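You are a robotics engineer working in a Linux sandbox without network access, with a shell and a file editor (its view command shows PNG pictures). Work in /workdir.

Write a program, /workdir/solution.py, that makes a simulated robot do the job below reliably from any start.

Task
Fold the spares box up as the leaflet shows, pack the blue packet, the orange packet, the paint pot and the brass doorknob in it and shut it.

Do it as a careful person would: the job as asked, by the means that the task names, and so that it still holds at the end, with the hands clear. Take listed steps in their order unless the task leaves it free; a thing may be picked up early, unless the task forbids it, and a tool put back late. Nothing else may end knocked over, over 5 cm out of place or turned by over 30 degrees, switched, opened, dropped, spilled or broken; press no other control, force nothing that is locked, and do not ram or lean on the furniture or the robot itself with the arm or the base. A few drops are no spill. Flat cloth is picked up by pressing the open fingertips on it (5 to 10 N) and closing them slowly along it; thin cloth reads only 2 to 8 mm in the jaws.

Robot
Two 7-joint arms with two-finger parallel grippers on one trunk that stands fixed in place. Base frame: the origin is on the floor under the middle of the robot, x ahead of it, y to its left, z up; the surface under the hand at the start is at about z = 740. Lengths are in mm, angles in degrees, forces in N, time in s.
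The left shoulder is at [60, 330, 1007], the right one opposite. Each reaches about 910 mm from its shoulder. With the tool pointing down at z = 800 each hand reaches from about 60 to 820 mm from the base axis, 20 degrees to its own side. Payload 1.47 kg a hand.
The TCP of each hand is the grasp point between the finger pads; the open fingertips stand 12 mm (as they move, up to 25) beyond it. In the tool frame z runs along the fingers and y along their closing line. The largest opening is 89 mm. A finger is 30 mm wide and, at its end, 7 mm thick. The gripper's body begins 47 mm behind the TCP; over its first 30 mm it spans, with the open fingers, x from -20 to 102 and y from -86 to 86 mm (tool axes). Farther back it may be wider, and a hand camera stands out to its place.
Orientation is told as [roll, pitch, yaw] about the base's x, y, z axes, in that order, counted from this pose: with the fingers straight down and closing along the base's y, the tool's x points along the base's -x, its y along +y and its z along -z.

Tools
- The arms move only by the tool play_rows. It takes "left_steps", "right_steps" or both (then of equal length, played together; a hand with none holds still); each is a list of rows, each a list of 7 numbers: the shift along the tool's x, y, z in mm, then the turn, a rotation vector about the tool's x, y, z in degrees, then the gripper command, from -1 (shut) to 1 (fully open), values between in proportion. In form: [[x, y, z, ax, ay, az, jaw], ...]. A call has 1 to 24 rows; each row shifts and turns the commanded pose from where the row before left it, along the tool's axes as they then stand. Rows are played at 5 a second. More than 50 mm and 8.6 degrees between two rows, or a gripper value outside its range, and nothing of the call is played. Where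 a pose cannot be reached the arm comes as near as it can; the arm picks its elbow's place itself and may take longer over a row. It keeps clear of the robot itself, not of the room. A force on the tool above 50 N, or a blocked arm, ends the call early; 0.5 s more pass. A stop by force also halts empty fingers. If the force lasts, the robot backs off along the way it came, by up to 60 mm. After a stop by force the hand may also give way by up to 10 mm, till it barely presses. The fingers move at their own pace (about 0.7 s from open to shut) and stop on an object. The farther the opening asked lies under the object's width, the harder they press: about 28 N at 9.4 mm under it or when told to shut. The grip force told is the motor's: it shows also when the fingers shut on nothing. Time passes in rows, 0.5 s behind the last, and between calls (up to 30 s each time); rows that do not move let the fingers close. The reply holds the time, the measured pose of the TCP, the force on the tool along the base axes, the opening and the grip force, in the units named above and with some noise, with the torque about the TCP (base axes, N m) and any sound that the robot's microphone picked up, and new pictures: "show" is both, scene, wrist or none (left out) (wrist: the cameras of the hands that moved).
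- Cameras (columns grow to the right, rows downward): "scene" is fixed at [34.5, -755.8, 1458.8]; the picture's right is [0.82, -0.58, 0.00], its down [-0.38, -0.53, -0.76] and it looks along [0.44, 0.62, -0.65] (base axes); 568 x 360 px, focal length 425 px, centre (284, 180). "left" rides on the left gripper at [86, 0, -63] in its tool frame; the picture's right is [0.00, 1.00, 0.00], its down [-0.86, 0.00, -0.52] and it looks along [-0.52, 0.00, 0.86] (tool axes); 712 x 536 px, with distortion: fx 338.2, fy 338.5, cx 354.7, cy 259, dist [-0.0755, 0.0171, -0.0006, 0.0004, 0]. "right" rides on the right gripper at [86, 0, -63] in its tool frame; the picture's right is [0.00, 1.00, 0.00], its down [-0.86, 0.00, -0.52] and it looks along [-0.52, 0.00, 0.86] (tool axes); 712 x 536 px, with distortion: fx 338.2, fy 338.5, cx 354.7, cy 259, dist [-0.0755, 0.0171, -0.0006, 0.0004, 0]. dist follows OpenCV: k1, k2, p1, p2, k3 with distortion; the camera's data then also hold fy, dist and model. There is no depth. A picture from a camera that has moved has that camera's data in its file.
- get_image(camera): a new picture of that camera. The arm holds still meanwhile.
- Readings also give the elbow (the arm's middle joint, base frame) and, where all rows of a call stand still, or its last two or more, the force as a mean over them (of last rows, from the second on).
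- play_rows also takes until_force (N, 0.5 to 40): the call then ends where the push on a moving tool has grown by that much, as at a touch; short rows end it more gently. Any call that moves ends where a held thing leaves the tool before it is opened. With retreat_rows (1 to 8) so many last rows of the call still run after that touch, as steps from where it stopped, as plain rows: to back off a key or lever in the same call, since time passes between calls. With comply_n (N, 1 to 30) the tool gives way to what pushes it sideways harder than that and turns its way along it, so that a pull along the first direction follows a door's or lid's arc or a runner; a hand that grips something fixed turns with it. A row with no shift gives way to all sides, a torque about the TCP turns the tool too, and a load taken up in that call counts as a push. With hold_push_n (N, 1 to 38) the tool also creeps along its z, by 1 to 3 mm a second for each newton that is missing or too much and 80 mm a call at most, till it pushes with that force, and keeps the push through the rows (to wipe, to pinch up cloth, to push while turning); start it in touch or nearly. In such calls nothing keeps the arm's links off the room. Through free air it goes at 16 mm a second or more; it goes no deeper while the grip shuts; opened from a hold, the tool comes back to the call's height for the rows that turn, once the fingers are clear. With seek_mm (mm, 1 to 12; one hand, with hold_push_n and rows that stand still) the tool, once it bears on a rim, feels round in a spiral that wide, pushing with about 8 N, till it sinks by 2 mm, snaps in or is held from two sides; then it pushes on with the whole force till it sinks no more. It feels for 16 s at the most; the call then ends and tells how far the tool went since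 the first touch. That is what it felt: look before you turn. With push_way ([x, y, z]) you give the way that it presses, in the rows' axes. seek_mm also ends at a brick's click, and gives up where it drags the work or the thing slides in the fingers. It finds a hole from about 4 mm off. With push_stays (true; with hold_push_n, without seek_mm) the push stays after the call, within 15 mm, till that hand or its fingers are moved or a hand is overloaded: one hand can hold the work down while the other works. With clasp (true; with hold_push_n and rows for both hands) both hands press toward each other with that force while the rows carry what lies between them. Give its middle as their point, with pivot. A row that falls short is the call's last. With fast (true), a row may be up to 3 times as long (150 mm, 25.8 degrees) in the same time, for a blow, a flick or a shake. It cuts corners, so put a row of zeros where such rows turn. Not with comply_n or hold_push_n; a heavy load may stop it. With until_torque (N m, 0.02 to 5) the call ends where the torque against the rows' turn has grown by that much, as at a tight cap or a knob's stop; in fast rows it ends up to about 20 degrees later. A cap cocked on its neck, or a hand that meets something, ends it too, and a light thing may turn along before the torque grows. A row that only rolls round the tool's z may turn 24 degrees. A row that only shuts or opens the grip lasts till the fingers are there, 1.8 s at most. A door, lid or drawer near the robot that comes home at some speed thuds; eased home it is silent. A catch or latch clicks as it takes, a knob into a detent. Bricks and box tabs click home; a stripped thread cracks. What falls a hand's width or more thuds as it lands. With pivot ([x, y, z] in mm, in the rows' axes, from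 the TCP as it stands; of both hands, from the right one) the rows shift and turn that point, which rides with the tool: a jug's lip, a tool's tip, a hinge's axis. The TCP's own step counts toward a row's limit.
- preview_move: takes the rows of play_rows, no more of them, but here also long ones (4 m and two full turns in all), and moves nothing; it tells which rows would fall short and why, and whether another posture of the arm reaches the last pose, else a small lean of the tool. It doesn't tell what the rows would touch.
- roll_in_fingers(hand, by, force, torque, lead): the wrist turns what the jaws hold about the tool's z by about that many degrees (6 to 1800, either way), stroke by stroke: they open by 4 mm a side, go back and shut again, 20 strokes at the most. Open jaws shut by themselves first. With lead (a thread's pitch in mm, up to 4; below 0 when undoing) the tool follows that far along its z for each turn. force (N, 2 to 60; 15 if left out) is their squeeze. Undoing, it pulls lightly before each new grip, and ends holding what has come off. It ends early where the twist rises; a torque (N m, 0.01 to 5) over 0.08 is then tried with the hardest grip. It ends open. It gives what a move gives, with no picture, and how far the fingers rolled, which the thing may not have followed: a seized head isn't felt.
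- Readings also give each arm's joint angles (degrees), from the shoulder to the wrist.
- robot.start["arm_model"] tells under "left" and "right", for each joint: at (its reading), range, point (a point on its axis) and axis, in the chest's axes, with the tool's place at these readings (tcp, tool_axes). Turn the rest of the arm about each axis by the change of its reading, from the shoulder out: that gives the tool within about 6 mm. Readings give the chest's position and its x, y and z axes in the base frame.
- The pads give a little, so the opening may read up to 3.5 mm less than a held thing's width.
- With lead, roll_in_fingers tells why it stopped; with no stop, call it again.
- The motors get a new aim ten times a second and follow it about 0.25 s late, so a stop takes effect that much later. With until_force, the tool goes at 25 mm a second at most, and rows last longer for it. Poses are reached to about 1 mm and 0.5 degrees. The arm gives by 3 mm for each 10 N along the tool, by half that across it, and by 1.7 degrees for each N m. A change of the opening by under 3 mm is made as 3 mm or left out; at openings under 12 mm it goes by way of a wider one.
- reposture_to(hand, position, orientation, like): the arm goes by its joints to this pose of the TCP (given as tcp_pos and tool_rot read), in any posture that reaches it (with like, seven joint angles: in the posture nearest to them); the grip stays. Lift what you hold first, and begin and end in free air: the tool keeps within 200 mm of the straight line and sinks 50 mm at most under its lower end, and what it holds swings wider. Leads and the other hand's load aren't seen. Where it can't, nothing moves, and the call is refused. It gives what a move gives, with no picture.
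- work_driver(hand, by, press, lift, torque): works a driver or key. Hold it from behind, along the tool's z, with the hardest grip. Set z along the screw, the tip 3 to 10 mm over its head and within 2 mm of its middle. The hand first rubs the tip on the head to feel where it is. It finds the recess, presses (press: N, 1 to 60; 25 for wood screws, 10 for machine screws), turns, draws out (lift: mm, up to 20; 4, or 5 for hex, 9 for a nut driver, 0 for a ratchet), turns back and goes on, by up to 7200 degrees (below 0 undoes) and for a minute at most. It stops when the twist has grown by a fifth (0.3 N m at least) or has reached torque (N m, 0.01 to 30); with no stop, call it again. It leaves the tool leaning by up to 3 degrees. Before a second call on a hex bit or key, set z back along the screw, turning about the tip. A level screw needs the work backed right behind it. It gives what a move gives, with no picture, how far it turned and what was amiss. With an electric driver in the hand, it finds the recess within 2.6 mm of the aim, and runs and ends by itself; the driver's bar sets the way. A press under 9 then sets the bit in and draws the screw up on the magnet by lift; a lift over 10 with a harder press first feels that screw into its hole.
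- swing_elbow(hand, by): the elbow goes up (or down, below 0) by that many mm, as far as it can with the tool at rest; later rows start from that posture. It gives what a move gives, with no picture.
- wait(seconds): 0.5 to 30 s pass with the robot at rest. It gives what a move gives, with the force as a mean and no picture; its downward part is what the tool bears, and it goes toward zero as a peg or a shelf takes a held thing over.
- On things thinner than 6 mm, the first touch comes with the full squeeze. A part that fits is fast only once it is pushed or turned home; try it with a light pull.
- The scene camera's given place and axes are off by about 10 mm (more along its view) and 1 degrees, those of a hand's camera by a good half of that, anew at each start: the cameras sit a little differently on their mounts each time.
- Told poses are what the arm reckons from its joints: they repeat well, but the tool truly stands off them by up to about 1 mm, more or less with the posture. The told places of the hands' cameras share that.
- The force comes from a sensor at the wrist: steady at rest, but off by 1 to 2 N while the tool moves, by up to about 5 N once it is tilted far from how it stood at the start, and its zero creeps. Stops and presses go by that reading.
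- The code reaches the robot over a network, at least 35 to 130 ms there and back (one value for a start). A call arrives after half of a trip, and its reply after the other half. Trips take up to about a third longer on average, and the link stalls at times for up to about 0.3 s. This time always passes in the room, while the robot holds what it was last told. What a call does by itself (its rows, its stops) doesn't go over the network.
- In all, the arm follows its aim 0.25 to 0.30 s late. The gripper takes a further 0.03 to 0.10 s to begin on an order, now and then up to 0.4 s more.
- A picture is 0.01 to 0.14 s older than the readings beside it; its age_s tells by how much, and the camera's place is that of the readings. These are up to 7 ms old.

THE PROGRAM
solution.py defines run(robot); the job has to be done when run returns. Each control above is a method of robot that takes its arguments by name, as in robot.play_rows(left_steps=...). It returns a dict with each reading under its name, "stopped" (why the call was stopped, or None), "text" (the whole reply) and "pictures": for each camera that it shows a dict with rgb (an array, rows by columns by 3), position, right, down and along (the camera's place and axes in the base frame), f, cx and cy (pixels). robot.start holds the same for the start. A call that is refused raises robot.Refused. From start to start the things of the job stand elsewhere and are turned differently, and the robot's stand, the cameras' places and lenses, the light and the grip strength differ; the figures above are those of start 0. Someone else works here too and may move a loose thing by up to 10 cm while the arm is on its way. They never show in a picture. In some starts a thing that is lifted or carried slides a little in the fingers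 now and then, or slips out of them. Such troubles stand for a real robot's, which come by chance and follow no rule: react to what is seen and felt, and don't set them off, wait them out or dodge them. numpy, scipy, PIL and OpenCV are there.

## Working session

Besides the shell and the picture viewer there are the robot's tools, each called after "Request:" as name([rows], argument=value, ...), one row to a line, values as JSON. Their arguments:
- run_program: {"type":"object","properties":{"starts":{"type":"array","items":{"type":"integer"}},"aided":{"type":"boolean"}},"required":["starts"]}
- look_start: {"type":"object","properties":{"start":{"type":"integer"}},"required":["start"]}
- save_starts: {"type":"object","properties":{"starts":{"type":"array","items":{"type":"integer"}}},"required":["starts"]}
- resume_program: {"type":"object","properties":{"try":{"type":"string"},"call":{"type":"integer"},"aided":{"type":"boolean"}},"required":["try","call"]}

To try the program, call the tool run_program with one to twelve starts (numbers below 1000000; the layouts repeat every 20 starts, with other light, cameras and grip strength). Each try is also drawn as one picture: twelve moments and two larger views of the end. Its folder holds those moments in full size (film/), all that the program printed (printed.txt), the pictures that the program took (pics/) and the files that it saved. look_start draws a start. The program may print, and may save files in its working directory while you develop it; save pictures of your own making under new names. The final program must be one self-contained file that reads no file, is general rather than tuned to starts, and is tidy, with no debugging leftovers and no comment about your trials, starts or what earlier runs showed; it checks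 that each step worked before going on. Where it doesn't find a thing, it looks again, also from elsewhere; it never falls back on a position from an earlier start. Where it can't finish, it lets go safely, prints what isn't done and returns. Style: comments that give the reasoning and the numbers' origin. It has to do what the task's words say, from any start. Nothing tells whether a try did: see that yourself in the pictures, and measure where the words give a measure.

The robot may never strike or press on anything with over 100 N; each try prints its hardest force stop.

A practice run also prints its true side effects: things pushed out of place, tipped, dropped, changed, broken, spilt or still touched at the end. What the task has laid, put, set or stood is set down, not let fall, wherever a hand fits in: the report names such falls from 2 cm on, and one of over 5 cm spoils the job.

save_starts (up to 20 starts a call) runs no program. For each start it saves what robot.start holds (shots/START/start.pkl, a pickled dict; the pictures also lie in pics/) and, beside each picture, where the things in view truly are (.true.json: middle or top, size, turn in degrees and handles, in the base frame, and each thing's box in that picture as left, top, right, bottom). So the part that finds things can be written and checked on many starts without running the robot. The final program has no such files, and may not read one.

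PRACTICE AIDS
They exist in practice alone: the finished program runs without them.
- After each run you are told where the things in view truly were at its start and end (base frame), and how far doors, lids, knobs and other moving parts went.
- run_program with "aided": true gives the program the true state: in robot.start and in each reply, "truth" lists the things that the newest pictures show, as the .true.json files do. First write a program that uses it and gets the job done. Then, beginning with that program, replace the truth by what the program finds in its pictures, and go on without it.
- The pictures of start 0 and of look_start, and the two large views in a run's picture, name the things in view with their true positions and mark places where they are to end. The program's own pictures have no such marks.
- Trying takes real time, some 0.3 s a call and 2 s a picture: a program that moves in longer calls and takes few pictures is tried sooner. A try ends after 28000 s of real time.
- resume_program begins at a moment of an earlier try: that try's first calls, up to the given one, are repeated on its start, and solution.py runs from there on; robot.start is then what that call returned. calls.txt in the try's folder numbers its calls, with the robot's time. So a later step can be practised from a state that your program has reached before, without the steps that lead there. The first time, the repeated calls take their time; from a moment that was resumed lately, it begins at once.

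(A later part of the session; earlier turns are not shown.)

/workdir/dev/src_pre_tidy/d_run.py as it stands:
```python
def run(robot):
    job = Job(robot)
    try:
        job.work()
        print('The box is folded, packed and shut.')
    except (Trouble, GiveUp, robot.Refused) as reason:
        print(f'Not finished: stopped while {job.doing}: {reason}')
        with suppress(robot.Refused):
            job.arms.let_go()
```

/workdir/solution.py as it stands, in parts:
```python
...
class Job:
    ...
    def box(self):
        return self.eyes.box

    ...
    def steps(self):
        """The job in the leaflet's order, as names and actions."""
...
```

```bash
cd /workdir && sed -n 260,650p src/c_job.py; cat src/d_run.py
```

```text
        self.dropped.add(name)
        gate = self.gate(name) if floor else place
        before = floor and seen_at()
        go(here, gate)
        # A thing that has slid in the fingers would catch on the wall (8 pixels are 4 mm).  It is set down in front
        # of the box and taken anew; one that does so every time is carried higher.
        if floor and not abs(seen_at() - before) < 8:
            self.slides[name] += 1
            if self.slides[name] > 2:
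                top += 25
                go(gate)
            else:
                place, floor = gate, 0
        go(place)
        if lower() > 21 and floor:
            # It has met the wall or another thing.
            go(place, gate)
            place, floor = gate, 0
            lower()
        if arms.width('right') > shut + 1.2:
            self.dropped.remove(name)
        arms.pause('right', 0.6, width + 14)
        arms.move(right=arms.shifted('right', 75 * Z))
        self.eyes.things[name] = Thing(place.child(0, 0, thing.frame.yaw - here.yaw), thing.size, floor)

    def pick_and_place(self, name, place):
        """Carry a thing to its place in the box or, with no place, aside.  A cramped thing is freed first."""
        self.spot(name)
        things = self.eyes.things
        if self.best_grip(name, not place)[0] < 0:
            nearest = sorted(things, key=lambda n: np.linalg.norm(things[n].frame.origin - things[name].frame.origin))
            name, place = max(nearest[:2], key=lambda n: self.best_grip(n, True)[0]), None
            self.spot(name)
        grip = self.best_grip(name, not place)
        self.carry(name, grip, place or self.free_spot(name), CARD if place else 0)

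    # ---- making room ----

    def workplace(self):
        """Where the blank is to lie: square, and as near as the arms allow, clear of what stands behind it.

        Its near side must lie wholly on the table with room for a finger, or else well over the edge.  And it lies
        so far to the right that the left wrist has room at the lid's near wing."""
        x = max(375, self.edge + (110 if self.edge > 255 else 152))
        wrist = x - 228 - SHOULDER['left'][0]
        y = SHOULDER['left'][1] - self.WING_AT - np.sqrt(max(0, ARM_ROOM ** 2 - wrist ** 2))
        return Frame(x, min(y, 10), 0)

    def stages(self):
        """The blank's way: it turns about its middle, as friction makes it, and then goes along the table."""
        middle, goal = self.box.child(0, MIDDLE, 0), self.goal.origin
        yaws = np.linspace(middle.yaw, 0, int(abs(middle.yaw) / 3) + 2)
        frames = [Frame(*middle.origin[:2], yaw).child(0, -MIDDLE, 0) for yaw in yaws]
        x, y, _ = frames[-1].origin
        # Friction at the pushing fingers lets it go up to 10 degrees aslant.
        far = abs(goal[1] - y)
        end = np.clip(goal[0], x - 0.17 * far, x + 0.17 * far), goal[1]
        return frames + [Frame(*q, 0) for q in np.linspace((x, y), end, int(far / 22) + 2)]

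    def in_the_way(self, p):
        """Whether a thing at p would be met by the sliding blank, or by the fingers that work round it."""
        x, y, _ = self.goal.local(p)
        return (abs(x) < 240 and y > -285) or any(
            (abs(x) < 185 and y > -240) or (abs(x) < 135 and y > -285)
            for x, y, _ in (frame.local(p) for frame in self.stages()))

    def gate(self, name):
        """A place in front of the box, as far from the other things as may be."""
        obstacles = self.eyes.obstacles(name)
        return max((self.box.child(x, y, 270) for y in (-165, -195) for x in (0, 35, 70, 105)),
                   key=lambda frame: min(self.room(frame, 70, obstacles), 30))

    def free_spot(self, name):
        """The nearest bare place beyond the blank's front with room for the fingers."""
        things = self.eyes.things
        spots = [vec(x, y, TABLE) for x in np.arange(max(300, self.edge + 70), self.edge + 340, 15)
                 for y in np.arange(self.goal.origin[1] - 310, -600, -15)]
        for spot in sorted(spots, key=lambda s: np.linalg.norm(s - things[name].frame.origin)):
            if (all(np.linalg.norm(spot - t.frame.origin) > 100 for n, t in things.items() if n != name)
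                    and not self.in_the_way(spot + 20 * Y) and self.eyes.is_bare(spot[:2], 45)):
                return Frame(*spot[:2], 180)
        raise GiveUp(f'there is no free place for the {name}')

    def make_room(self):
        def hindering():
            return [name for name, thing in self.eyes.things.items() if self.in_the_way(thing.frame.origin)]

        def clear():
            self.look_round()
            self.edge = self.eyes.table_edge()
            self.goal = self.workplace()
            return not hindering()

        def put_aside(_):
            for name in sorted(hindering(), key=lambda n: self.eyes.things[n].frame.origin[1]):
                self.pick_and_place(name, None)

        self.ensure('making room for the blank', clear, put_aside)

    def shove(self, frames, width, slack, **edges):
        """Take the blank through these frames with the fingers' narrow faces, since their backs ride up on card.

        For each hand: a point on an edge, the heading of that edge's outward normal, and the tool's yaw."""
        def at(frame, gap, z):
            return {hand: frame.aim((*(p + (HALF_FINGER + gap) * unit(heading)), z), down(yaw), width)
                    for hand, (p, heading, yaw) in edges.items()}

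        self.arms.travel(60, **at(frames[0], 9, 10))
        self.arms.move(4, **at(frames[0], 9, 0.7))
        path = [at(frame, slack, 0.7) for frame in frames[:1] + frames + frames[-1:] * 2] + [at(frames[-1], 8, 0.7)]
        self.arms.move(**{hand: [p[hand] for p in path] for hand in HANDS})
        self.arms.move(**at(frames[-1], 8, 60))
        self.eyes.box = frames[-1]

    def slide_blank(self):
        """A pressing finger grips card no better than the table does, so the blank is pushed by its edges."""
        def off_lengthwise():
            return abs(self.box.yaw) > 4 or not -25 < self.box.origin[1] - self.goal.origin[1] < 6

        def in_place():
            self.view('left', 0, 230, 240, 270)
            self.view('right', 0, -150, 200, 270)
            return not off_lengthwise() and abs(self.box.origin[0] - self.goal.origin[0]) < 6 and abs(self.box.yaw) < 2

        def slide(_):
            if off_lengthwise():
                self.shove(self.stages(), 80, 2, left=((0, FLAP_Y + FLAP), 90, 270), right=((0, -195.5), 270, 270))
                return
            x, y, _ = self.box.origin
            side = 1 if x > self.goal.origin[0] else -1
            frames = [Frame(*q) for q in np.linspace((x, y, self.box.yaw), (self.goal.origin[0], y, 0), 8)]
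            # Crosswise it is pushed at the side edges of the flap (which slants by 16 degrees) and the inner wall.
            heading = 90 - 74 * side
            self.shove(frames, 0, 0, left=((72 * side, 334), heading, heading),
                       right=((83 * side, -172), 90 - 90 * side, 180))

        self.arms.reposture()
        self.ensure('sliding the blank into place', in_place, slide)
        self.arms.reposture()

    # ---- folding ----

    def hold(self, hand, y, lean, yaw, against=(0, 0, 0), push=35, z=CARD, width=40):
        """Hold the box down on its middle line; the wrist leans by `lean` toward the front, out of the way.

        A blank that has been moved is first brought back, as long as its ends are flat and can be pushed."""
        dx, dy, _ = self.box.origin - self.goal.origin
        if self.eyes.angles['front'] < 10 and (abs(dx) > 20 or not -50 < dy < 20 or abs(self.box.yaw) > 8):
            self.make_room()
            self.slide_blank()
        goal = self.box.aim((0, y, z + HALF_FINGER * abs(unit(lean)[1])), turn(X, lean) @ down(yaw), width)
        self.arms.hold(hand, goal, push, self.box.axes @ against)

    def fold_side(self, side):
        panel, yaw = ('side', side), 90 - 90 * side

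        def crease(push):
            self.hold('right', -40, 30, 90, (-5 * side, 0, 0))
            Lever(self.arms, 'left', self.box.child(BASE_X * side, 20, yaw), WALL, 50).crease(162, push)

        # Each degree that a side leans out lifts its ears by 1 mm, into the way of the front wall's top.
        self.ensure('folding a side up', lambda: self.angle(panel, 'left', 100 * side, 60, 140, yaw) > 86.5, crease,
                    needed=True)

    def fold_ear(self, side, end):
        """Sweep the ear round with one finger, then squeeze it back against its side between both."""
        hand = 'left' if end > 0 else 'right'

        def at(out, along, width, z=17):
            p = side * (BASE_X + out + width / 2), end * (EAR_Y + along + HALF_FINGER), z
            return self.box.aim(p, down(270), width)

        def behind(angle, radius, width):
            along, inward = radius * unit(angle) + HALF * unit(angle - 90)
            return at(np.interp(angle, [70, 100], [FINGER_THICK + 2, 0]) - inward, along, width)

        def crease(_):
            self.hold(*(('right', -40, 30, 90) if end > 0 else ('left', 55, -30, 270)))
            # Bending the side over has splayed the ear outward by up to 40 degrees.
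            self.arms.travel(75, **{hand: at(56, 22, 0, 60)})
            sweep = [behind(a, 36, w) for a, w in zip(range(0, 121, 20), (0, 0, 18, 35, 52, 52, 52))]
            self.arms.move(24, **{hand: [at(56, 22, 0), at(30, 26, 0)] + sweep})
            top = 157
            self.arms.move(rows=3, **{hand: behind(top, 42, 42 * unit(top)[1] - HALF * unit(top)[0] + HALF)})
            self.arms.pause(hand, 3.4)
            self.arms.move(**{hand: [behind(120, 36, 52)] * 2})
            self.arms.move(**{hand: [behind(90, 36, 52), at(-36, 24, 52), at(-36, 24, 52, 85)]})

        # The front and back walls take an ear the last few degrees.
        self.ensure('turning an ear in',
                    lambda: self.angle(('ear', side, end), hand, -40 * side, end * 95 - 15, 160, 270) > 76, crease,
                    needed=True)

    def raise_front(self, push):
        """Stand the front wall up against the ears and push its upper part over them, to crease the wall's top."""
        self.hold('left', 55, -30, 270)
        lever = Lever(self.arms, 'right', self.box.child(0, -BASE_Y, -90), FRONT, 30)
        lever.raise_to(84, push)
        lever.felt[0] = 0
        over = [(0, RIM) + 43 * unit(90 + a) + HALF * unit(a) for a in (10, 25, 45, 65, 85)] + [(-58, 46), (-58, 35)]
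        lever.move([lever.at(*p) for p in over], rows=4)
        self.arms.pause('right', 3)
        lever.move([lever.at(-55, 55), lever.at(-30, 95), lever.at(10, 120)], 20)

    def roll_front(self):
        """Astride the front wall, draw the inner wall down and against the ears till its tabs are in the slots."""
        self.hold('left', 0, -30, 270)
        box, arms = self.box, self.arms

        def at(y, z, width, lean=0):
            """The inner finger's pad at y from the front wall's crease; leaning brings the outer finger lower."""
            return box.aim((0, *((y - BASE_Y, z) - width / 2 * unit(lean))), turn(X, lean) @ down(180), width)

        arms.travel(110, right=at(-55, 110, 44, 42))
        # The inner finger pushes the inner wall over from behind while the outer one stands the front wall up.
        arms.move(12, right=[at(-55, 72, 44, 42), at(-10, 66, 44, 42), at(29, 59, 44, 42), at(36, 50, 42, 22)])
        arms.move(rows=2, right=[at(y, z, y + 3) for y, z in ((38, 39), (38, 28), (35, 19), (30, 13), (27, 10))])
        # The tabs scrape over the base on their way; a rising finger lifts them instead of jamming them.
        arms.move(rows=5, right=[at(y, z, y + 2) for y, z in ((23, 14), (19, 18), (15, 21), (11, 24), (7, 26))])
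        arms.move(rows=6, right=at(3.4, 27, 0))
        arms.move(rows=5, right=at(3.4, 14, 0), until_force=30)
        arms.move(rows=3, right=at(23.4, 22, 40))
        arms.move(right=at(23.4, 75, 40))
        arms.move(rows=4, right=at(3.4, 60, 0))
        arms.move(3, right=at(3.4, 40, 0), until_force=25)
        arms.move(right=at(3.4, 75, 0))

    def fold_front(self):
        """With its tabs out of the slots the wall springs back to about 52 degrees."""
        def latched():
            self.arms.travel(left=self.box.aim((0, 300, 150), down(270), 80))
            self.view('right', 0, 10, 230, 180, 'front')
            self.arms.travel(right=self.box.aim((0, -170, 150), down(180), 44))
            return self.eyes.angles['front'] > 76 and self.eyes.angles['top'] > 60

        def roll(push):
            if self.eyes.angles['top'] < 30:
                self.raise_front(push)
            else:
                self.roll_front()

        self.ensure('rolling the front wall in', latched, roll, 3)
        self.eyes.angles.update(LATCHED | dict.fromkeys(SIDES, 90))

    def fold_wing(self, side):
        panel, yaw = ('wing', side), 90 - 90 * side

        def crease(push):
            self.hold('right', 160, 42, 270, (-5 * side, 0, 0))
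            Lever(self.arms, 'left', self.box.child(WING_X * side, self.WING_AT, yaw), WING, 40).crease(163, push)

        # Only a wing that leans in passes inside the side wall as the lid comes down.
        self.ensure('folding a wing up', lambda: self.angle(panel, 'left', 0, 262, 160, 270) > 91, crease, needed=True)

    def fold_flap(self):
        """The flap is only half creased: springing against the inner wall, it is what keeps the lid shut."""
        def crease(push):
            self.hold('right', 160, 42, 270, (0, -5, 0))
            Lever(self.arms, 'left', self.box.child(0, FLAP_Y, 90), FLAP, 40, camera_in=False).crease(108, push)

        # Bent to 108 degrees it keeps 62.
        self.ensure('folding the flap up', lambda: self.angle('flap', 'left', 0, 262, 160, 270) > 54, crease,
                    needed=True)

    # ---- packing ----

    def is_packed(self, name):
        """In the box, clear of where the wings and the flap come in, and under the lid."""
        x, y, z = self.box.local(self.eyes.things[name].rim()).T
        return abs(x).max() < 76 and y.min() > -68 and y.max() < 86 and z.max() < RIM - HALF

    def place_in_box(self, name):
        """The thing's own place; if another thing has fallen there, the nearest one with room."""
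        length, width, _ = self.eyes.things[name].size
        obstacles = self.eyes.obstacles(name)

        def merit(p):
            frame = self.box.child(*p, 270)
            x, y, _ = abs(frame.local(obstacles)).T
            room = min(self.room(frame, width + 14, obstacles) + 4, np.maximum(x - length / 2, y - width / 2).min())
            return min(room, 3) - np.linalg.norm(np.subtract(p, self.PLACES[name])) / 100

        return self.box.child(*max(((x, y) for x in range(-35, 36, 5) for y in range(-45, 61, 5)
                                    if -63 < y - length / 2 and y + length / 2 < 80), key=merit), 270)

    def pack(self):
        """In the task's order.  A thing that fell into the box is set down anew, if the fingers can get at it."""
        def packed():
            self.park_left()
            seen = self.eyes.note_things(self.view('right', 0, -10, 220, 270))
            for name in THINGS:
                if name not in seen and self.is_packed(name):
                    self.spot(name)
            to_do[:] = [name for name in THINGS
                        if not self.is_packed(name) or (name in self.dropped and self.best_grip(name)[0] > 0)]
            self.doing = 'packing the ' + ', '.join(to_do)
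            return not to_do

        to_do = []
        self.ensure('packing', packed, lambda _: self.pick_and_place(to_do[0], self.place_in_box(to_do[0])), 7)

    # ---- shutting ----

    def raise_lid(self, push):
        """Bring the lid over the box till its flap hangs just above the front wall."""
        arms = self.arms
        arms.travel(left=self.box.aim((0, 340, 260), down(90), 40))
        self.hold('right', -BASE_Y - 3.4, 10, 90, push=28, z=RIM + HALF, width=60)
        reach = FLAP_Y - BASE_Y + HALF
        lever = Lever(arms, 'left', self.box.child(0, BASE_Y, 90), reach, 40)

        def under(angle, lean, overlap, press):
            edge = (0, HALF) + reach * unit(angle) + HALF * unit(angle - 90)
            return lever.at(*(edge - overlap * unit(max(90 - lean, angle)) - press * unit(-lean)), lean)

        def on_lid(angle, radius, lean):
            corner = min(0, 2 * HALF_FINGER * unit(-lean) @ unit(angle))
            return lever.at(*((0, RIM) + radius * unit(90 + angle) + (HALF - corner) * unit(angle)), lean)

        # The flap leans out over the lid's edge.
        lever.pry(push, overhang=32)
        # Leaning far, the fingers carry the lid on their faces; pressed along itself it would buckle at its crease.
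        lever.move([under(*q) for q in ((3, 8, 7, 5), (5, 24, 7.5, 4.5), (8, 42, 10, 3), (15, 50, 18, 0),
                                        (30, 50, 25, 0), (45, 48, 25, 0), (60, 40, 25, 0), (75, 28, 25, 0))])
        lever.felt[0] = 0
        lever.move([on_lid(0, 140, 25), on_lid(22, 140, 30)], 20)
        arms.travel(62, right=self.box.aim((0, -200, 62), down(90), 60))
        arms.travel(right=self.box.aim((0, -200, 130), down(180), 60))
        lever.move([on_lid(*q) for q in ((40, 125, 40), (55, 100, 50), (68, 75, 50), (73, 70, 50))], 10)
        return lever

    def shut_lid(self, push):
        """One finger turns the flap in behind the front wall while the other presses the lid down."""
        arms, lever = self.arms, self.raise_lid(push)

        def astride(y, z, lean, width):
            """The lower finger's pad at (y, z); the upper one is to rest on the lid."""
            return self.box.aim((0, *((y, z) + width / 2 * unit(lean))), turn(X, lean) @ down(180), width)

        arms.move(20, right=astride(-150, 105, 25, 51))
        over = dict(back=90, lid=70)
        if self.eyes.likeliest(self.eyes.snap('right').mismatch, [FLAT_LID, dict(back=48, lid=30), over]) != [over]:
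            raise Trouble('the lid has not come up')
        arms.move(20, right=[astride(-108, 95, 25, 51), astride(-104, 79, 25, 51)])
        lever.move([lever.at(-20, 110, 50), lever.at(25, 80, 50), lever.at(16, 38, 50)], 20)
        lever.move(lever.at(1, 38, 50), 4)
        arms.move(rows=5, right=[astride(-92, 74, 25, 51), astride(-79, 70, 25, 51), astride(-79, 59, 25, 52),
                                 astride(-79, 59, 25, 40), astride(-79, 59, 25, 29)])
        upper = (-79, 59) + 29 * unit(25)
        arms.move(rows=3, right=[astride(*(upper - w * unit(8)), 8, w) for w in (29, 60)])
        arms.move(4, right=astride(*((upper[0], RIM + 0.5) - 60 * unit(8)), 8, 60), until_force=12)
        arms.pause('right', 4)
        arms.move(15, right=arms.shifted('right', 70 * Z))
        lever.move(lever.at(60, 60, 50))

    def is_shut(self):
        """From high up the lid is found wherever it stands.  A small gap under it only shows from the side.

        There an open lid would be out of view and look like a shut one, so only small gaps are considered."""
        def gap(*look):
            self.view('left', *look)
            return 180 - self.eyes.angles['back'] - self.eyes.angles['lid']

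        self.arms.travel(200, right=self.box.aim((0, -280, 200), down(180), 60))
        self.arms.travel(260, left=self.box.aim((0, 60, 260), down(180), 80))
        # With its flap resting on the front wall the lid gapes by 13 degrees.  The side look is good to about 2.
        return gap(0, 60, 260, 180, 'lid') < 20 and gap(100, -6, 205, 270, 'gap') < 4.5

    def shut(self):
        self.arms.reposture()
        self.ensure('shutting the lid', self.is_shut, self.shut_lid)

    def steps(self):
        """The job in the leaflet's order, as names and actions."""
        sides = {'far': 1, 'near': -1}
        yield 'find the blank', self.calibrate
        yield 'make room for it', self.make_room
        yield 'slide it into place', self.slide_blank
        for name, side in sides.items():
            yield f'fold the {name} side up', partial(self.fold_side, side)
        for where, end in (('back', 1), ('front', -1)):
            for name, side in reversed(sides.items()):
                yield f'turn the {name} {where} ear in', partial(self.fold_ear, side, end)
        yield 'roll the front wall in', self.fold_front
        for name, side in sides.items():
            yield f'fold the {name} wing up', partial(self.fold_wing, side)
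        yield 'fold the flap up', self.fold_flap
        yield 'pack the things', self.pack
        yield 'shut the lid', self.shut


def run(robot):
    job = Job(robot)
    steps = list(job.steps())
    for k, (_, action) in enumerate(steps):
        try:
            action()
        except Exception as reason:
            # Whatever has ended the job, the hands must not stay on the box.
            print(f'Stopped while {job.doing}: {reason}')
            print('Not done: ' + '; '.join(name for name, _ in steps[k:]))
            with suppress(robot.Refused):
                job.arms.let_go()
            return
    print('The box is folded, packed and shut.')
```

```bash
cd /workdir && cat dev/jlog.py; ls runs | tail -12; cat runs/078_start20124/printed.txt; sed -n 70,100p runs/078_start20124/calls.txt | cut -c1-260; echo; cat runs/078_start20510/printed.txt; sed -n 85,102p runs/078_start20510/calls.txt | cut -c1-260
```

```text
_run = run
def run(robot):
    import pickle, sys
    log = []
    class R:
        def __getattr__(self, k):
            f = getattr(robot, k)
            if k in ('start', 'Refused'): return f
            def g(**a):
                r = f(**a); fr = sys._getframe(1); names = []
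                while fr: names.append(fr.f_code.co_name); fr = fr.f_back
                log.append((k, names[:7], {n: v for n, v in r.items() if n.startswith(('left_', 'right_')) or n in ('t', 'stopped')}))
                return r
            return g
    _run(R()); pickle.dump(log, open('log.pkl', 'wb'))
076_start10997
077_start10629
078_start20009
078_start20124
078_start20245
078_start20366
078_start20488
078_start20510
078_start20631
078_start20753
078_start20875
078_start20999
sliding the blank into place: stopped in row 8 (right hand): the force on the tool passed its limit at 50 N (the readings are from after the stop); th
The box is folded, packed and shut.
70 115.1 s reposture_to
71 118.3 s reposture_to
72 121.7 s play_rows
73 121.9 s get_image
74 125.5 s play_rows
75 125.5 s get_image
76 127.9 s play_rows
77 129.2 s play_rows
78 132.7 s play_rows
79 133.7 s play_rows
80 135.6 s play_rows
81 135.7 s get_image
82 137.3 s play_rows
83 137.4 s get_image
84 141.9 s play_rows
85 143.2 s play_rows
86 145.2 s play_rows
87 149.7 s play_rows
88 154.4 s play_rows
89 156.6 s reposture_to
90 158.1 s reposture_to
91 162.1 s play_rows
92 162.2 s get_image
93 165.7 s play_rows
94 165.8 s get_image
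95 170.2 s play_rows
96 171.5 s play_rows
97 174.6 s play_rows
98 175.6 s play_rows
99 179.5 s play_rows
100 179.6 s get_image

sliding the blank into place: right hand out of reach, approached as far as the arm can: row 2 (row 2: the arm would meet the robot's body; short by 3
The box is folded, packed and shut.
85 143.2 s get_image
86 145.5 s play_rows
87 146.8 s play_rows
88 151.6 s play_rows
89 152.5 s play_rows
90 154.3 s play_rows
91 154.3 s get_image
92 155.8 s play_rows
93 155.8 s get_image
94 160.1 s play_rows
95 161.1 s play_rows
96 165.7 s play_rows
97 170.0 s play_rows
98 171.5 s reposture_to
99 173.9 s reposture_to
100 177.0 s play_rows
101 177.1 s get_image
102 180.4 s play_rows
```

```bash
cd /workdir && cat src/build.sh && cat > dev/slidelog.py <<'EOF'


def run(robot):
    import pickle, sys
    log = []
    class R:
        def __getattr__(self, k):
            f = getattr(robot, k)
            if k in ('start', 'Refused'): return f
            def g(**a):
                fr = sys._getframe(1); names = []
                while fr: names.append(fr.f_code.co_name); fr = fr.f_back
                if 'shove' in names and k == 'play_rows':
                    a['show'] = 'both'
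                r = f(**a)
                if 'shove' in names:
                    print(len(log), k, names[:3], 'rows', len(a.get('right_steps', [])))
                    print(r['text'][:1500])
                log.append((k, names[:7], {n: v for n, v in r.items() if n.startswith(('left_', 'right_')) or n in ('t', 'stopped')}))
                return r
            return g
    job = Job(R())
    for _, action in list(job.steps())[:3]:
        action()
        print('box', job.box.origin, job.box.yaw, 'goal', job.goal and job.goal.origin, 'edge', job.edge)
    pickle.dump(log, open('log.pkl', 'wb'))
EOF
src/build.sh dev/slidelog.py && tail -5 solution.py
```

```text
#!/bin/bash
cd /workdir; cat src/a_core.py src/b_eyes.py src/c_job.py src/d_run.py "$@" > solution.py; python3 -m py_compile solution.py; awk 'length>120{print "long", FNR}' solution.py; wc -l solution.py
long 1383
1390 solution.py
    job = Job(R())
    for _, action in list(job.steps())[:3]:
        action()
        print('box', job.box.origin, job.box.yaw, 'goal', job.goal and job.goal.origin, 'edge', job.edge)
    pickle.dump(log, open('log.pkl', 'wb'))
```

Request:
run_program(starts=[20124,20510])

```text
start 20124: the program ran to its end; ended at 166 s after 95 calls; force stops 0; side effects: none; picture: runs/079_start20124/film.png
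truly, at the start (base frame, mm): spares box middle [361.0, 74.0, 741.0], turned 3.0 degrees; blue packet middle [402.0, -390.0, 751.0], turned 38.0 degrees; spares box inside top [361.0, 76.0, 743.0], turned 3.0 degrees; orange packet middle [581.0, -309.0, 752.0], turned 142.0 degrees; paint pot middle [476.0, -292.0, 758.0], turned -107.0 degrees; brass doorknob middle [450.0, -218.0, 755.0], turned 112.0 degrees; spares box right side middle [472.0, 79.0, 741.0], turned to 0.0 degrees (shut 90.0, open 0.0); spares box right front ear middle [477.0, -38.0, 741.0], turned to -0.0 degrees (shut 90.0, open 0.0); spares box front wall middle [366.0, -42.0, 741.0], turned to -0.0 degrees (shut 90.0, open 0.0); spares box right back ear middle [466.0, 194.0, 741.0], turned to 0.0 degrees (shut 90.0, open 0.0); spares box wall top middle [368.0, -69.0, 741.0], turned to -0.0 degrees (shut 90.0, open 0.0); spares box back wall middle [356.0, 190.0, 741.0], turned to -0.0 degrees (shut 90.0, open 0.0); spares box inner wall middle [369.0, -96.0, 741.0], turned to 0.0 degrees (shut 90.0, open 0.0); spares box left side middle [251.0, 69.0, 741.0], turned to 0.0 degrees (shut 90.0, open 0.0); spares box left front ear middle [256.0, -48.0, 741.0], turned to -0.0 degrees (shut 90.0, open 0.0); spares box left back ear middle [246.0, 184.0, 741.0], turned to 0.0 degrees (shut 90.0, open 0.0)
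truly, at the end (base frame, mm): spares box middle [389.0, -58.0, 742.0], turned 0.0 degrees; blue packet middle [402.0, -390.0, 751.0], turned 38.0 degrees; spares box inside top [389.0, -57.0, 743.0], turned 0.0 degrees; orange packet middle [548.0, -369.0, 752.0], turned -180.0 degrees; paint pot middle [487.0, -459.0, 758.0], turned -107.0 degrees; brass doorknob middle [309.0, -429.0, 755.0], turned 112.0 degrees; spares box inner wall middle [390.0, -228.0, 742.0], turned to 0.0 degrees (shut 90.0, open 0.0); spares box lid flap middle [388.0, 274.0, 742.0], turned to -0.0 degrees (shut 90.0, open 0.0); spares box wall top middle [390.0, -201.0, 741.0], turned to 0.0 degrees (shut 90.0, open 0.0); spares box front wall middle [390.0, -174.0, 742.0], turned to -0.0 degrees (shut 90.0, open 0.0); spares box lid middle [389.0, 168.0, 742.0], turned to 0.0 degrees (shut 90.0, open 0.0); spares box right lid wing middle [489.0, 171.0, 742.0], turned to 0.0 degrees (shut 90.0, open 0.0); spares box right front ear middle [500.0, -175.0, 742.0], turned to -0.0 degrees (shut 90.0, open 0.0); spares box left lid wing middle [288.0, 171.0, 742.0], turned to 0.0 degrees (shut 90.0, open 0.0); spares box left front ear middle [279.0, -176.0, 742.0], turned to -0.0 degrees (shut 90.0, open 0.0); spares box back wall middle [389.0, 57.0, 742.0], turned to -0.0 degrees (shut 90.0, open 0.0)
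truly, parts that move: spares box right side turns from 90 (shut) to 0 (open) degrees: 0 at the start, 0 to 0 on the way, -0 at the end; spares box right front ear turns from 90 (shut) to 0 (open) degrees: -0 at the start, -0 to -0 on the way, -0 at the end; spares box front wall turns from 90 (shut) to 0 (open) degrees: -0 at the start, -0 to -0 on the way, -0 at the end; spares box right back ear turns from 90 (shut) to 0 (open) degrees: 0 at the start, 0 to 0 on the way, 0 at the end; spares box wall top turns from 90 (shut) to 0 (open) degrees: -0 at the start, -0 to -0 on the way, 0 at the end; spares box back wall turns from 90 (shut) to 0 (open) degrees: -0 at the start, -0 to -0 on the way, -0 at the end; spares box inner wall turns from 90 (shut) to 0 (open) degrees: 0 at the start, 0 to 0 on the way, 0 at the end; spares box left side turns from 90 (shut) to 0 (open) degrees: 0 at the start, 0 to 0 on the way, -0 at the end
t: [0.01, -0.05, 0.0]
left_width: 0.0
left_grip_force: 15.7
left_joint angles: [16.9, -22.5, -7.4, 179.8, -7.9, 22.6, 0.9]
left_elbow: [0.9, 355.0, 1298.0]
right_tcp_pos: [254.9, -228.5, 765.3]
right_tool_rot: [0.1, 0.1, 179.4]
right_wrist_force: [0.0, 0.1, 0.1]
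right_moment: [0.0, 0.0, 0.01]
right_width: 0.0
right_grip_force: 21.3
right_joint angles: [12.4, -22.6, 23.6, 178.5, 22.1, 23.8, 14.6]
right_elbow: [-11.0, -324.0, 1295.9]
left joints allow a turn about the tool's z of: [210.0, -170.0]
right joints allow a turn about the tool's z of: [30.0, -250.0]
chest position: [0.0, -0.0, 1007.1]
chest axes: [[1.0, 0.0, -0.0001], [0.0, 1.0, 0.0], [0.0001, 0.0, 1.0]]
85 play_rows ['move', 'shove', 'slide'] rows 12
t: 147.2
left_tcp_pos: [295.9, 282.6, 765.2]
left_tool_rot: [-0.2, 0.2, 164.0]
left_wrist_force: [-0.5, 0.3, -0.1]
left_moment: [-0.06, -0.09, -0.01]
left_width: 0.0
left_grip_force: 15.4
left_joint angles: [17.5, -16.5, -8.2, 175.1, -7.0, 21.2, 0.1]
left_elbow: [30.0, 347.2, 1303.1]
right_tcp_pos: [285.0, -229.4, 765.3]
right_tool_rot: [0.1, 0.1, 179.9]
right_wrist_force: [-0.1, 0.1, 0.0]
right_moment: [-0.01, -0.02, 0.01]
right_width: 0.0
right_grip_force: 21.4
right_joint angles: [6.3, -15.9, 23.3, 173.6, 16.7, 21.8, 13.4]
right_elbow: [24.0, -312.9, 1302.0]
left joints allow a turn about the tool's z of: [220.0, -200.0]
right joints allow a turn about the tool's z of: [110.0, -240.0]
chest position: [-0.1, -0.0, 1007.1]
chest axes: [[1.0, 0.0, 0.0001], [0.0, 1.0, 0.0], [-0.0001, 0.0, 1.0]]
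86 play_rows ['move', 'shove', 'slide'] rows 2
t: 148.3
left_tcp_pos: [294.2, 282.2, 823.8]
left_tool_rot: [-0.2, 0.2, 164.0]
left_wrist_force: [0.0, -0.5, -0.1]
left_moment: [0.07, -0.02, 0.0]
left_width: 0.0
left_grip_force: 15.4
left_joint angles: [18.5, -34.1, -8.8, 173.1, -7.9, 40.8, 1.1]
left_elbow: [-53.1, 376.2, 1278.9]
right_tcp_pos: [284.4, -229.6, 824.6]
right_tool_rot: [0.0, 0.2, 179.9]
right_wrist_force: [-0.5, 0.0, -0.4]
right_moment: [-0.01, -0.04, -0.01]
right_width: 0.0
right_grip_force: 21.1
right_joint angles: [8.1, -33.4, 20.2, 171.5, 16.7, 41.3, 12.6]
right_elbow: [-62.1, -328.9, 1279.1]
left joints allow a turn about the tool's z of: [220.0, -210.0]
right joints allow a turn about the tool's z of: [190.0, -240.0]
chest position: [-0.1, -0.1, 1007.1]
chest axes: [[1.0, 0.0, 0.0], [0.0, 1.0, 0.0001], [0.0, -0.0001, 1.0]]
box [389.93044985 -58.87619538 740.        ] 0.027092553771994363 goal [390.         -58.73225577 740.        ] edge 238.0

start 20510: the program ran to its end; ended at 185 s after 105 calls; force stops 0; side effects: none; picture: runs/079_start20510/film.png
truly, at the start (base frame, mm): spares box middle [329.0, 220.0, 741.0], turned 2.0 degrees; blue packet middle [401.0, -95.0, 751.0], turned 9.0 degrees; spares box inside top [328.0, 222.0, 743.0], turned 2.0 degrees; orange packet middle [458.0, -276.0, 752.0], turned 106.0 degrees; paint pot middle [296.0, -163.0, 758.0], turned -15.0 degrees; brass doorknob middle [275.0, -232.0, 755.0], turned 76.0 degrees; spares box right front ear middle [442.0, 106.0, 741.0], turned to -0.0 degrees (shut 90.0, open 0.0); spares box right side middle [439.0, 223.0, 741.0], turned to 0.0 degrees (shut 90.0, open 0.0); spares box front wall middle [332.0, 104.0, 741.0], turned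 to -0.0 degrees (shut 90.0, open 0.0); spares box wall top middle [332.0, 77.0, 741.0], turned to -0.0 degrees (shut 90.0, open 0.0); spares box inner wall middle [333.0, 50.0, 741.0], turned to 0.0 degrees (shut 90.0, open 0.0); spares box right back ear middle [436.0, 338.0, 741.0], turned to 0.0 degrees (shut 90.0, open 0.0); spares box back wall middle [325.0, 336.0, 741.0], turned to -0.0 degrees (shut 90.0, open 0.0); spares box left front ear middle [221.0, 100.0, 741.0], turned to -0.0 degrees (shut 90.0, open 0.0); spares box left side middle [218.0, 217.0, 741.0], turned to 0.0 degrees (shut 90.0, open 0.0); spares box left back ear middle [215.0, 332.0, 741.0], turned to 0.0 degrees (shut 90.0, open 0.0)
truly, at the end (base frame, mm): spares box middle [375.0, -66.0, 742.0], turned 0.0 degrees; blue packet middle [512.0, -468.0, 751.0], turned 0.0 degrees; spares box inside top [375.0, -64.0, 743.0], turned 0.0 degrees; orange packet middle [466.0, -377.0, 752.0], turned 180.0 degrees; paint pot middle [374.0, -451.0, 758.0], turned -14.0 degrees; brass doorknob middle [301.0, -377.0, 755.0], turned 59.0 degrees; spares box inner wall middle [375.0, -236.0, 742.0], turned to 0.0 degrees (shut 90.0, open 0.0); spares box lid flap middle [374.0, 266.0, 742.0], turned to -0.0 degrees (shut 90.0, open 0.0); spares box wall top middle [375.0, -209.0, 741.0], turned to 0.0 degrees (shut 90.0, open 0.0); spares box right front ear middle [486.0, -183.0, 742.0], turned to 0.0 degrees (shut 90.0, open 0.0); spares box front wall middle [375.0, -182.0, 742.0], turned to -0.0 degrees (shut 90.0, open 0.0); spares box right lid wing middle [475.0, 164.0, 742.0], turned to 0.0 degrees (shut 90.0, open 0.0); spares box lid middle [374.0, 160.0, 742.0], turned to 0.0 degrees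 (shut 90.0, open 0.0); spares box left lid wing middle [274.0, 163.0, 742.0], turned to 0.0 degrees (shut 90.0, open 0.0); spares box left front ear middle [265.0, -184.0, 742.0], turned to 0.0 degrees (shut 90.0, open 0.0); spares box right side middle [486.0, -66.0, 742.0], turned to -0.0 degrees (shut 90.0, open 0.0)
truly, parts that move: spares box right front ear turns from 90 (shut) to 0 (open) degrees: -0 at the start, -0 to -0 on the way, 0 at the end; spares box right side turns from 90 (shut) to 0 (open) degrees: 0 at the start, 0 to 0 on the way, -0 at the end; spares box front wall turns from 90 (shut) to 0 (open) degrees: -0 at the start, -0 to -0 on the way, -0 at the end; spares box wall top turns from 90 (shut) to 0 (open) degrees: -0 at the start, -0 to -0 on the way, 0 at the end; spares box inner wall turns from 90 (shut) to 0 (open) degrees: 0 at the start, 0 to 0 on the way, 0 at the end; spares box right back ear turns from 90 (shut) to 0 (open) degrees: 0 at the start, 0 to 0 on the way, 0 at the end; spares box back wall turns from 90 (shut) to 0 (open) degrees: -0 at the start, -0 to -0 on the way, -0 at the end; spares box left front ear turns from 90 (shut) to 0 (open) degrees: -0 at the start, -0 to -0 on the way, 0 at the end
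moment: [0.05, 0.06, 0.01]
left_width: 0.0
left_grip_force: 19.1
left_joint angles: [23.6, -25.1, -15.9, 180.9, -16.2, 24.2, 6.5]
left_elbow: [-5.7, 375.1, 1293.9]
right_tcp_pos: [238.8, -234.8, 765.0]
right_tool_rot: [-0.2, 0.2, 178.7]
right_wrist_force: [-0.2, 0.2, -0.1]
right_moment: [-0.02, -0.02, -0.01]
right_width: 0.0
right_grip_force: 19.5
right_joint angles: [78.2, -59.8, -78.4, 176.2, -76.4, 60.4, 75.4]
right_elbow: [59.9, -582.9, 1163.7]
left joints allow a turn about the tool's z of: [210.0, -170.0]
right joints allow a turn about the tool's z of: [120.0, -250.0]
chest position: [-0.2, 0.0, 1007.1]
chest axes: [[1.0, 0.0, 0.0], [0.0, 1.0, 0.0], [0.0, 0.0, 1.0]]
95 play_rows ['move', 'shove', 'slide'] rows 12
t: 167.3
left_tcp_pos: [281.6, 275.8, 764.9]
left_tool_rot: [-0.3, 0.2, 163.6]
left_wrist_force: [0.8, -0.4, -0.2]
left_moment: [0.08, 0.11, 0.0]
left_width: 0.0
left_grip_force: 19.5
left_joint angles: [24.5, -19.8, -15.9, 177.4, -15.0, 22.2, 7.1]
left_elbow: [18.9, 365.2, 1300.2]
right_tcp_pos: [269.3, -236.9, 765.2]
right_tool_rot: [-0.2, 0.2, -179.8]
right_wrist_force: [0.1, 0.2, 0.0]
right_moment: [-0.04, 0.02, -0.01]
right_width: 0.0
right_grip_force: 20.0
right_joint angles: [83.3, -57.8, -81.9, 170.7, -76.5, 59.3, 72.5]
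right_elbow: [82.9, -577.9, 1169.2]
left joints allow a turn about the tool's z of: [220.0, -190.0]
right joints allow a turn about the tool's z of: [170.0, -250.0]
chest position: [-0.2, 0.0, 1007.1]
chest axes: [[1.0, 0.0, 0.0], [0.0, 1.0, 0.0], [0.0, 0.0, 1.0]]
96 play_rows ['move', 'shove', 'slide'] rows 2
t: 168.3
left_tcp_pos: [280.5, 275.5, 824.4]
left_tool_rot: [-0.4, 0.4, 163.6]
left_wrist_force: [0.6, -0.4, -0.5]
left_moment: [0.06, 0.08, 0.0]
left_width: 0.0
left_grip_force: 19.2
left_joint angles: [24.5, -38.8, -14.1, 175.2, -13.4, 43.2, 6.9]
left_elbow: [-66.0, 401.0, 1267.1]
right_tcp_pos: [268.7, -236.7, 824.4]
right_tool_rot: [-0.2, 0.3, -179.8]
right_wrist_force: [-0.5, 0.5, -0.1]
right_moment: [-0.06, -0.05, -0.01]
right_width: 0.0
right_grip_force: 19.7
right_joint angles: [77.3, -66.7, -64.0, 169.9, -60.8, 71.1, 67.7]
right_elbow: [49.0, -593.9, 1144.0]
left joints allow a turn about the tool's z of: [220.0, -200.0]
right joints allow a turn about the tool's z of: [180.0, -250.0]
chest position: [-0.2, 0.0, 1007.1]
chest axes: [[1.0, 0.0, 0.0], [0.0, 1.0, 0.0], [0.0, 0.0, 1.0]]
box [374.80598172 -66.33225614 740.        ] 0.1819641121004005 goal [375.         -67.52945357 740.        ] edge 190.0
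```

```bash
cd /workdir && cp dev/solution_v4.py solution.py; for r in 079_start20124 079_start20510; do echo == $r; grep -E "^[0-9]+ play|tcp_pos|joint angles|elbow|wrist_force|stopped|reach|^box|^t:" runs/$r/printed.txt | cut -c1-200 | paste -sd' ' | sed -E 's/ ([0-9]+ play_rows)/\n\1/g; s/left_/l_/g; s/right_/r_/g'; done
```

```text
== 079_start20124
box [361.17087689  73.92642919 740.        ] 2.449306110410093 goal None edge None box [361.17087689  73.92642919 740.        ] 2.449306110410093 goal [390.         -58.73225577 740.        ] edge 238.0
75 play_rows ['move', 'travel', 'shove'] rows 8 t: 128.7 l_tcp_pos: [345.9, 451.4, 765.6] l_wrist_force: [-0.2, 0.9, 0.1] l_joint angles: [-20.7, -3.2, -2.4, 161.6, -0.1, 21.5, 69.6] l_elbow: [93.0, 345.0, 1302.2] r_tcp_pos: [369.4, -146.1, 765.2] r_wrist_force: [0.1, 0.2, 0.2] r_joint angles: [27.0, 4.6, 3.6, 151.8, -0.8, 23.6, -61.0] r_elbow: [126.0, -293.1, 1295.1]
76 play_rows ['move', 'shove', 'slide'] rows 3 t: 130.1 l_tcp_pos: [345.2, 450.0, 756.0] l_wrist_force: [-0.6, 0.4, -0.3] l_joint angles: [-20.6, -1.0, -2.3, 161.9, 0.1, 19.0, 69.6] l_elbow: [104.1, 348.9, 1300.9] r_tcp_pos: [369.9, -145.4, 756.9] r_wrist_force: [-0.1, 0.0, 0.1] r_joint angles: [27.1, 6.3, 3.5, 151.7, -1.1, 21.9, -60.8] r_elbow: [133.9, -289.0, 1292.0]
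77 play_rows ['move', 'shove', 'slide'] rows 14 t: 133.6 l_tcp_pos: [380.1, 316.8, 756.1] l_wrist_force: [-0.2, 0.3, 0.3] l_joint angles: [-7.7, 0.7, 10.0, 159.6, -1.4, 19.7, 93.5] l_elbow: [116.2, 327.9, 1298.9] r_tcp_pos: [380.4, -276.5, 756.3] r_wrist_force: [-0.1, 0.2, -0.1] r_joint angles: [15.1, 1.2, -5.5, 158.8, 0.2, 19.9, -80.5] r_elbow: [117.9, -320.1, 1299.0]
78 play_rows ['move', 'shove', 'slide'] rows 2 t: 134.7 l_tcp_pos: [380.1, 317.2, 815.1] l_wrist_force: [-0.1, 0.4, 0.1] l_joint angles: [-6.8, -12.2, 9.8, 158.5, 3.1, 33.5, 90.0] l_elbow: [49.8, 319.9, 1304.0] r_tcp_pos: [379.4, -277.2, 815.7] r_wrist_force: [0.0, 0.4, 0.1] r_joint angles: [14.5, -11.5, -5.5, 157.9, -2.1, 33.5, -79.0] r_elbow: [54.1, -336.9, 1304.8]
83 play_rows ['move', 'travel', 'shove'] rows 18 t: 142.8 l_tcp_pos: [272.0, 284.3, 774.3] l_wrist_force: [-0.3, -0.2, 0.1] l_joint angles: [17.2, -25.8, -8.1, 179.2, -7.4, 26.9, 0.1] l_elbow: [-15.0, 361.1, 1293.0] r_tcp_pos: [254.2, -228.7, 774.9] r_wrist_force: [-0.1, -0.1, 0.0] r_joint angles: [12.4, -26.3, 23.1, 178.3, 21.9, 28.2, 14.7] r_elbow: [-29.1, -329.1, 1291.0]
84 play_rows ['move', 'shove', 'slide'] rows 3 t: 144.1 l_tcp_pos: [271.4, 283.8, 764.5] l_wrist_force: [-0.2, 0.0, 0.3] l_joint angles: [16.9, -22.5, -7.4, 179.8, -7.9, 22.6, 0.9] l_elbow: [0.9, 355.0, 1298.0] r_tcp_pos: [254.9, -228.5, 765.3] r_wrist_force: [0.0, 0.1, 0.1] r_joint angles: [12.4, -22.6, 23.6, 178.5, 22.1, 23.8, 14.6] r_elbow: [-11.0, -324.0, 1295.9]
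85 play_rows ['move', 'shove', 'slide'] rows 12 t: 147.2 l_tcp_pos: [295.9, 282.6, 765.2] l_wrist_force: [-0.5, 0.3, -0.1] l_joint angles: [17.5, -16.5, -8.2, 175.1, -7.0, 21.2, 0.1] l_elbow: [30.0, 347.2, 1303.1] r_tcp_pos: [285.0, -229.4, 765.3] r_wrist_force: [-0.1, 0.1, 0.0] r_joint angles: [6.3, -15.9, 23.3, 173.6, 16.7, 21.8, 13.4] r_elbow: [24.0, -312.9, 1302.0]
86 play_rows ['move', 'shove', 'slide'] rows 2 t: 148.3 l_tcp_pos: [294.2, 282.2, 823.8] l_wrist_force: [0.0, -0.5, -0.1] l_joint angles: [18.5, -34.1, -8.8, 173.1, -7.9, 40.8, 1.1] l_elbow: [-53.1, 376.2, 1278.9] r_tcp_pos: [284.4, -229.6, 824.6] r_wrist_force: [-0.5, 0.0, -0.4] r_joint angles: [8.1, -33.4, 20.2, 171.5, 16.7, 41.3, 12.6] r_elbow: [-62.1, -328.9, 1279.1] box [389.93044985 -58.87619538 740.        ] 0.027092553771994363 goal [390.         -58.73225577 740.        ] edge 238.0
== 079_start20510
box [328.22641993 219.23403995 740.        ] 1.6737871765698322 goal None edge None box [328.22641993 219.23403995 740.        ] 1.6737871765698322 goal [375.         -67.52945357 740.        ] edge 190.0
85 play_rows ['move', 'travel', 'shove'] rows 8 t: 146.8 l_tcp_pos: [316.4, 597.5, 765.6] l_wrist_force: [0.3, -0.6, -0.3] l_joint angles: [-24.4, 6.5, -20.9, 149.6, 4.8, 24.5, 42.3] l_elbow: [127.0, 380.9, 1293.0] r_tcp_pos: [335.4, 1.7, 765.8] r_wrist_force: [-0.2, 0.1, -0.2] r_joint angles: [33.4, 15.1, 16.1, 137.2, -8.6, 28.4, -35.2] r_elbow: [157.0, -249.0, 1277.1]
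86 play_rows ['move', 'shove', 'slide'] rows 3 t: 148.0 l_tcp_pos: [318.7, 596.7, 756.6] l_wrist_force: [0.7, -0.2, 0.4] l_joint angles: [-24.9, 8.5, -19.8, 149.4, 7.9, 22.8, 40.0] l_elbow: [135.8, 385.0, 1289.0] r_tcp_pos: [334.3, 0.6, 755.8] r_wrist_force: [0.3, 0.2, 0.3] r_joint angles: [33.8, 16.6, 15.6, 137.4, -9.6, 26.7, -34.4] r_elbow: [162.1, -245.1, 1273.2]
87 play_rows ['move', 'shove', 'slide'] rows 21 t: 152.8 l_tcp_pos: [376.5, 309.5, 757.1] l_wrist_force: [0.7, -0.4, -0.1] l_joint angles: [1.6, -0.1, 2.1, 160.3, 0.4, 19.6, 93.3] l_elbow: [111.9, 326.8, 1300.0] r_tcp_pos: [375.4, -286.0, 755.8] r_wrist_force: [-0.2, 1.8, 2.3] r_joint angles: [5.9, 0.5, 2.0, 160.0, 0.1, 19.5, -82.4] r_elbow: [114.9, -322.0, 1299.0]
88 play_rows ['move', 'shove', 'slide'] rows 2 t: 153.8 l_tcp_pos: [375.8, 309.5, 816.3] l_wrist_force: [0.5, -0.5, -0.1] l_joint angles: [1.7, -13.1, 2.1, 159.3, 1.1, 33.6, 92.9] l_elbow: [44.9, 329.2, 1304.0] r_tcp_pos: [373.9, -286.2, 813.6] r_wrist_force: [-0.5, -0.3, -0.3] r_joint angles: [6.1, -12.4, 1.9, 159.2, 0.9, 33.2, -83.0] r_elbow: [48.0, -329.9, 1304.0]
93 play_rows ['move', 'travel', 'shove'] rows 18 t: 163.1 l_tcp_pos: [261.6, 276.9, 774.5] l_wrist_force: [0.9, -0.8, 0.1] l_joint angles: [23.8, -29.1, -15.6, 180.8, -15.7, 28.3, 7.0] l_elbow: [-24.0, 382.8, 1288.0] r_tcp_pos: [238.6, -233.8, 775.1] r_wrist_force: [0.3, -0.1, 0.2] r_joint angles: [77.6, -62.0, -75.1, 175.8, -72.4, 63.2, 74.2] r_elbow: [55.0, -587.0, 1157.0]
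94 play_rows ['move', 'shove', 'slide'] rows 3 t: 164.3 l_tcp_pos: [261.9, 278.0, 765.3] l_wrist_force: [0.5, -0.4, -0.4] l_joint angles: [23.6, -25.1, -15.9, 180.9, -16.2, 24.2, 6.5] l_elbow: [-5.7, 375.1, 1293.9] r_tcp_pos: [238.8, -234.8, 765.0] r_wrist_force: [-0.2, 0.2, -0.1] r_joint angles: [78.2, -59.8, -78.4, 176.2, -76.4, 60.4, 75.4] r_elbow: [59.9, -582.9, 1163.7]
95 play_rows ['move', 'shove', 'slide'] rows 12 t: 167.3 l_tcp_pos: [281.6, 275.8, 764.9] l_wrist_force: [0.8, -0.4, -0.2] l_joint angles: [24.5, -19.8, -15.9, 177.4, -15.0, 22.2, 7.1] l_elbow: [18.9, 365.2, 1300.2] r_tcp_pos: [269.3, -236.9, 765.2] r_wrist_force: [0.1, 0.2, 0.0] r_joint angles: [83.3, -57.8, -81.9, 170.7, -76.5, 59.3, 72.5] r_elbow: [82.9, -577.9, 1169.2]
96 play_rows ['move', 'shove', 'slide'] rows 2 t: 168.3 l_tcp_pos: [280.5, 275.5, 824.4] l_wrist_force: [0.6, -0.4, -0.5] l_joint angles: [24.5, -38.8, -14.1, 175.2, -13.4, 43.2, 6.9] l_elbow: [-66.0, 401.0, 1267.1] r_tcp_pos: [268.7, -236.7, 824.4] r_wrist_force: [-0.5, 0.5, -0.1] r_joint angles: [77.3, -66.7, -64.0, 169.9, -60.8, 71.1, 67.7] r_elbow: [49.0, -593.9, 1144.0] box [374.80598172 -66.33225614 740.        ] 0.1819641121004005 goal [375.         -67.52945357 740.        ] edge 190.0
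```

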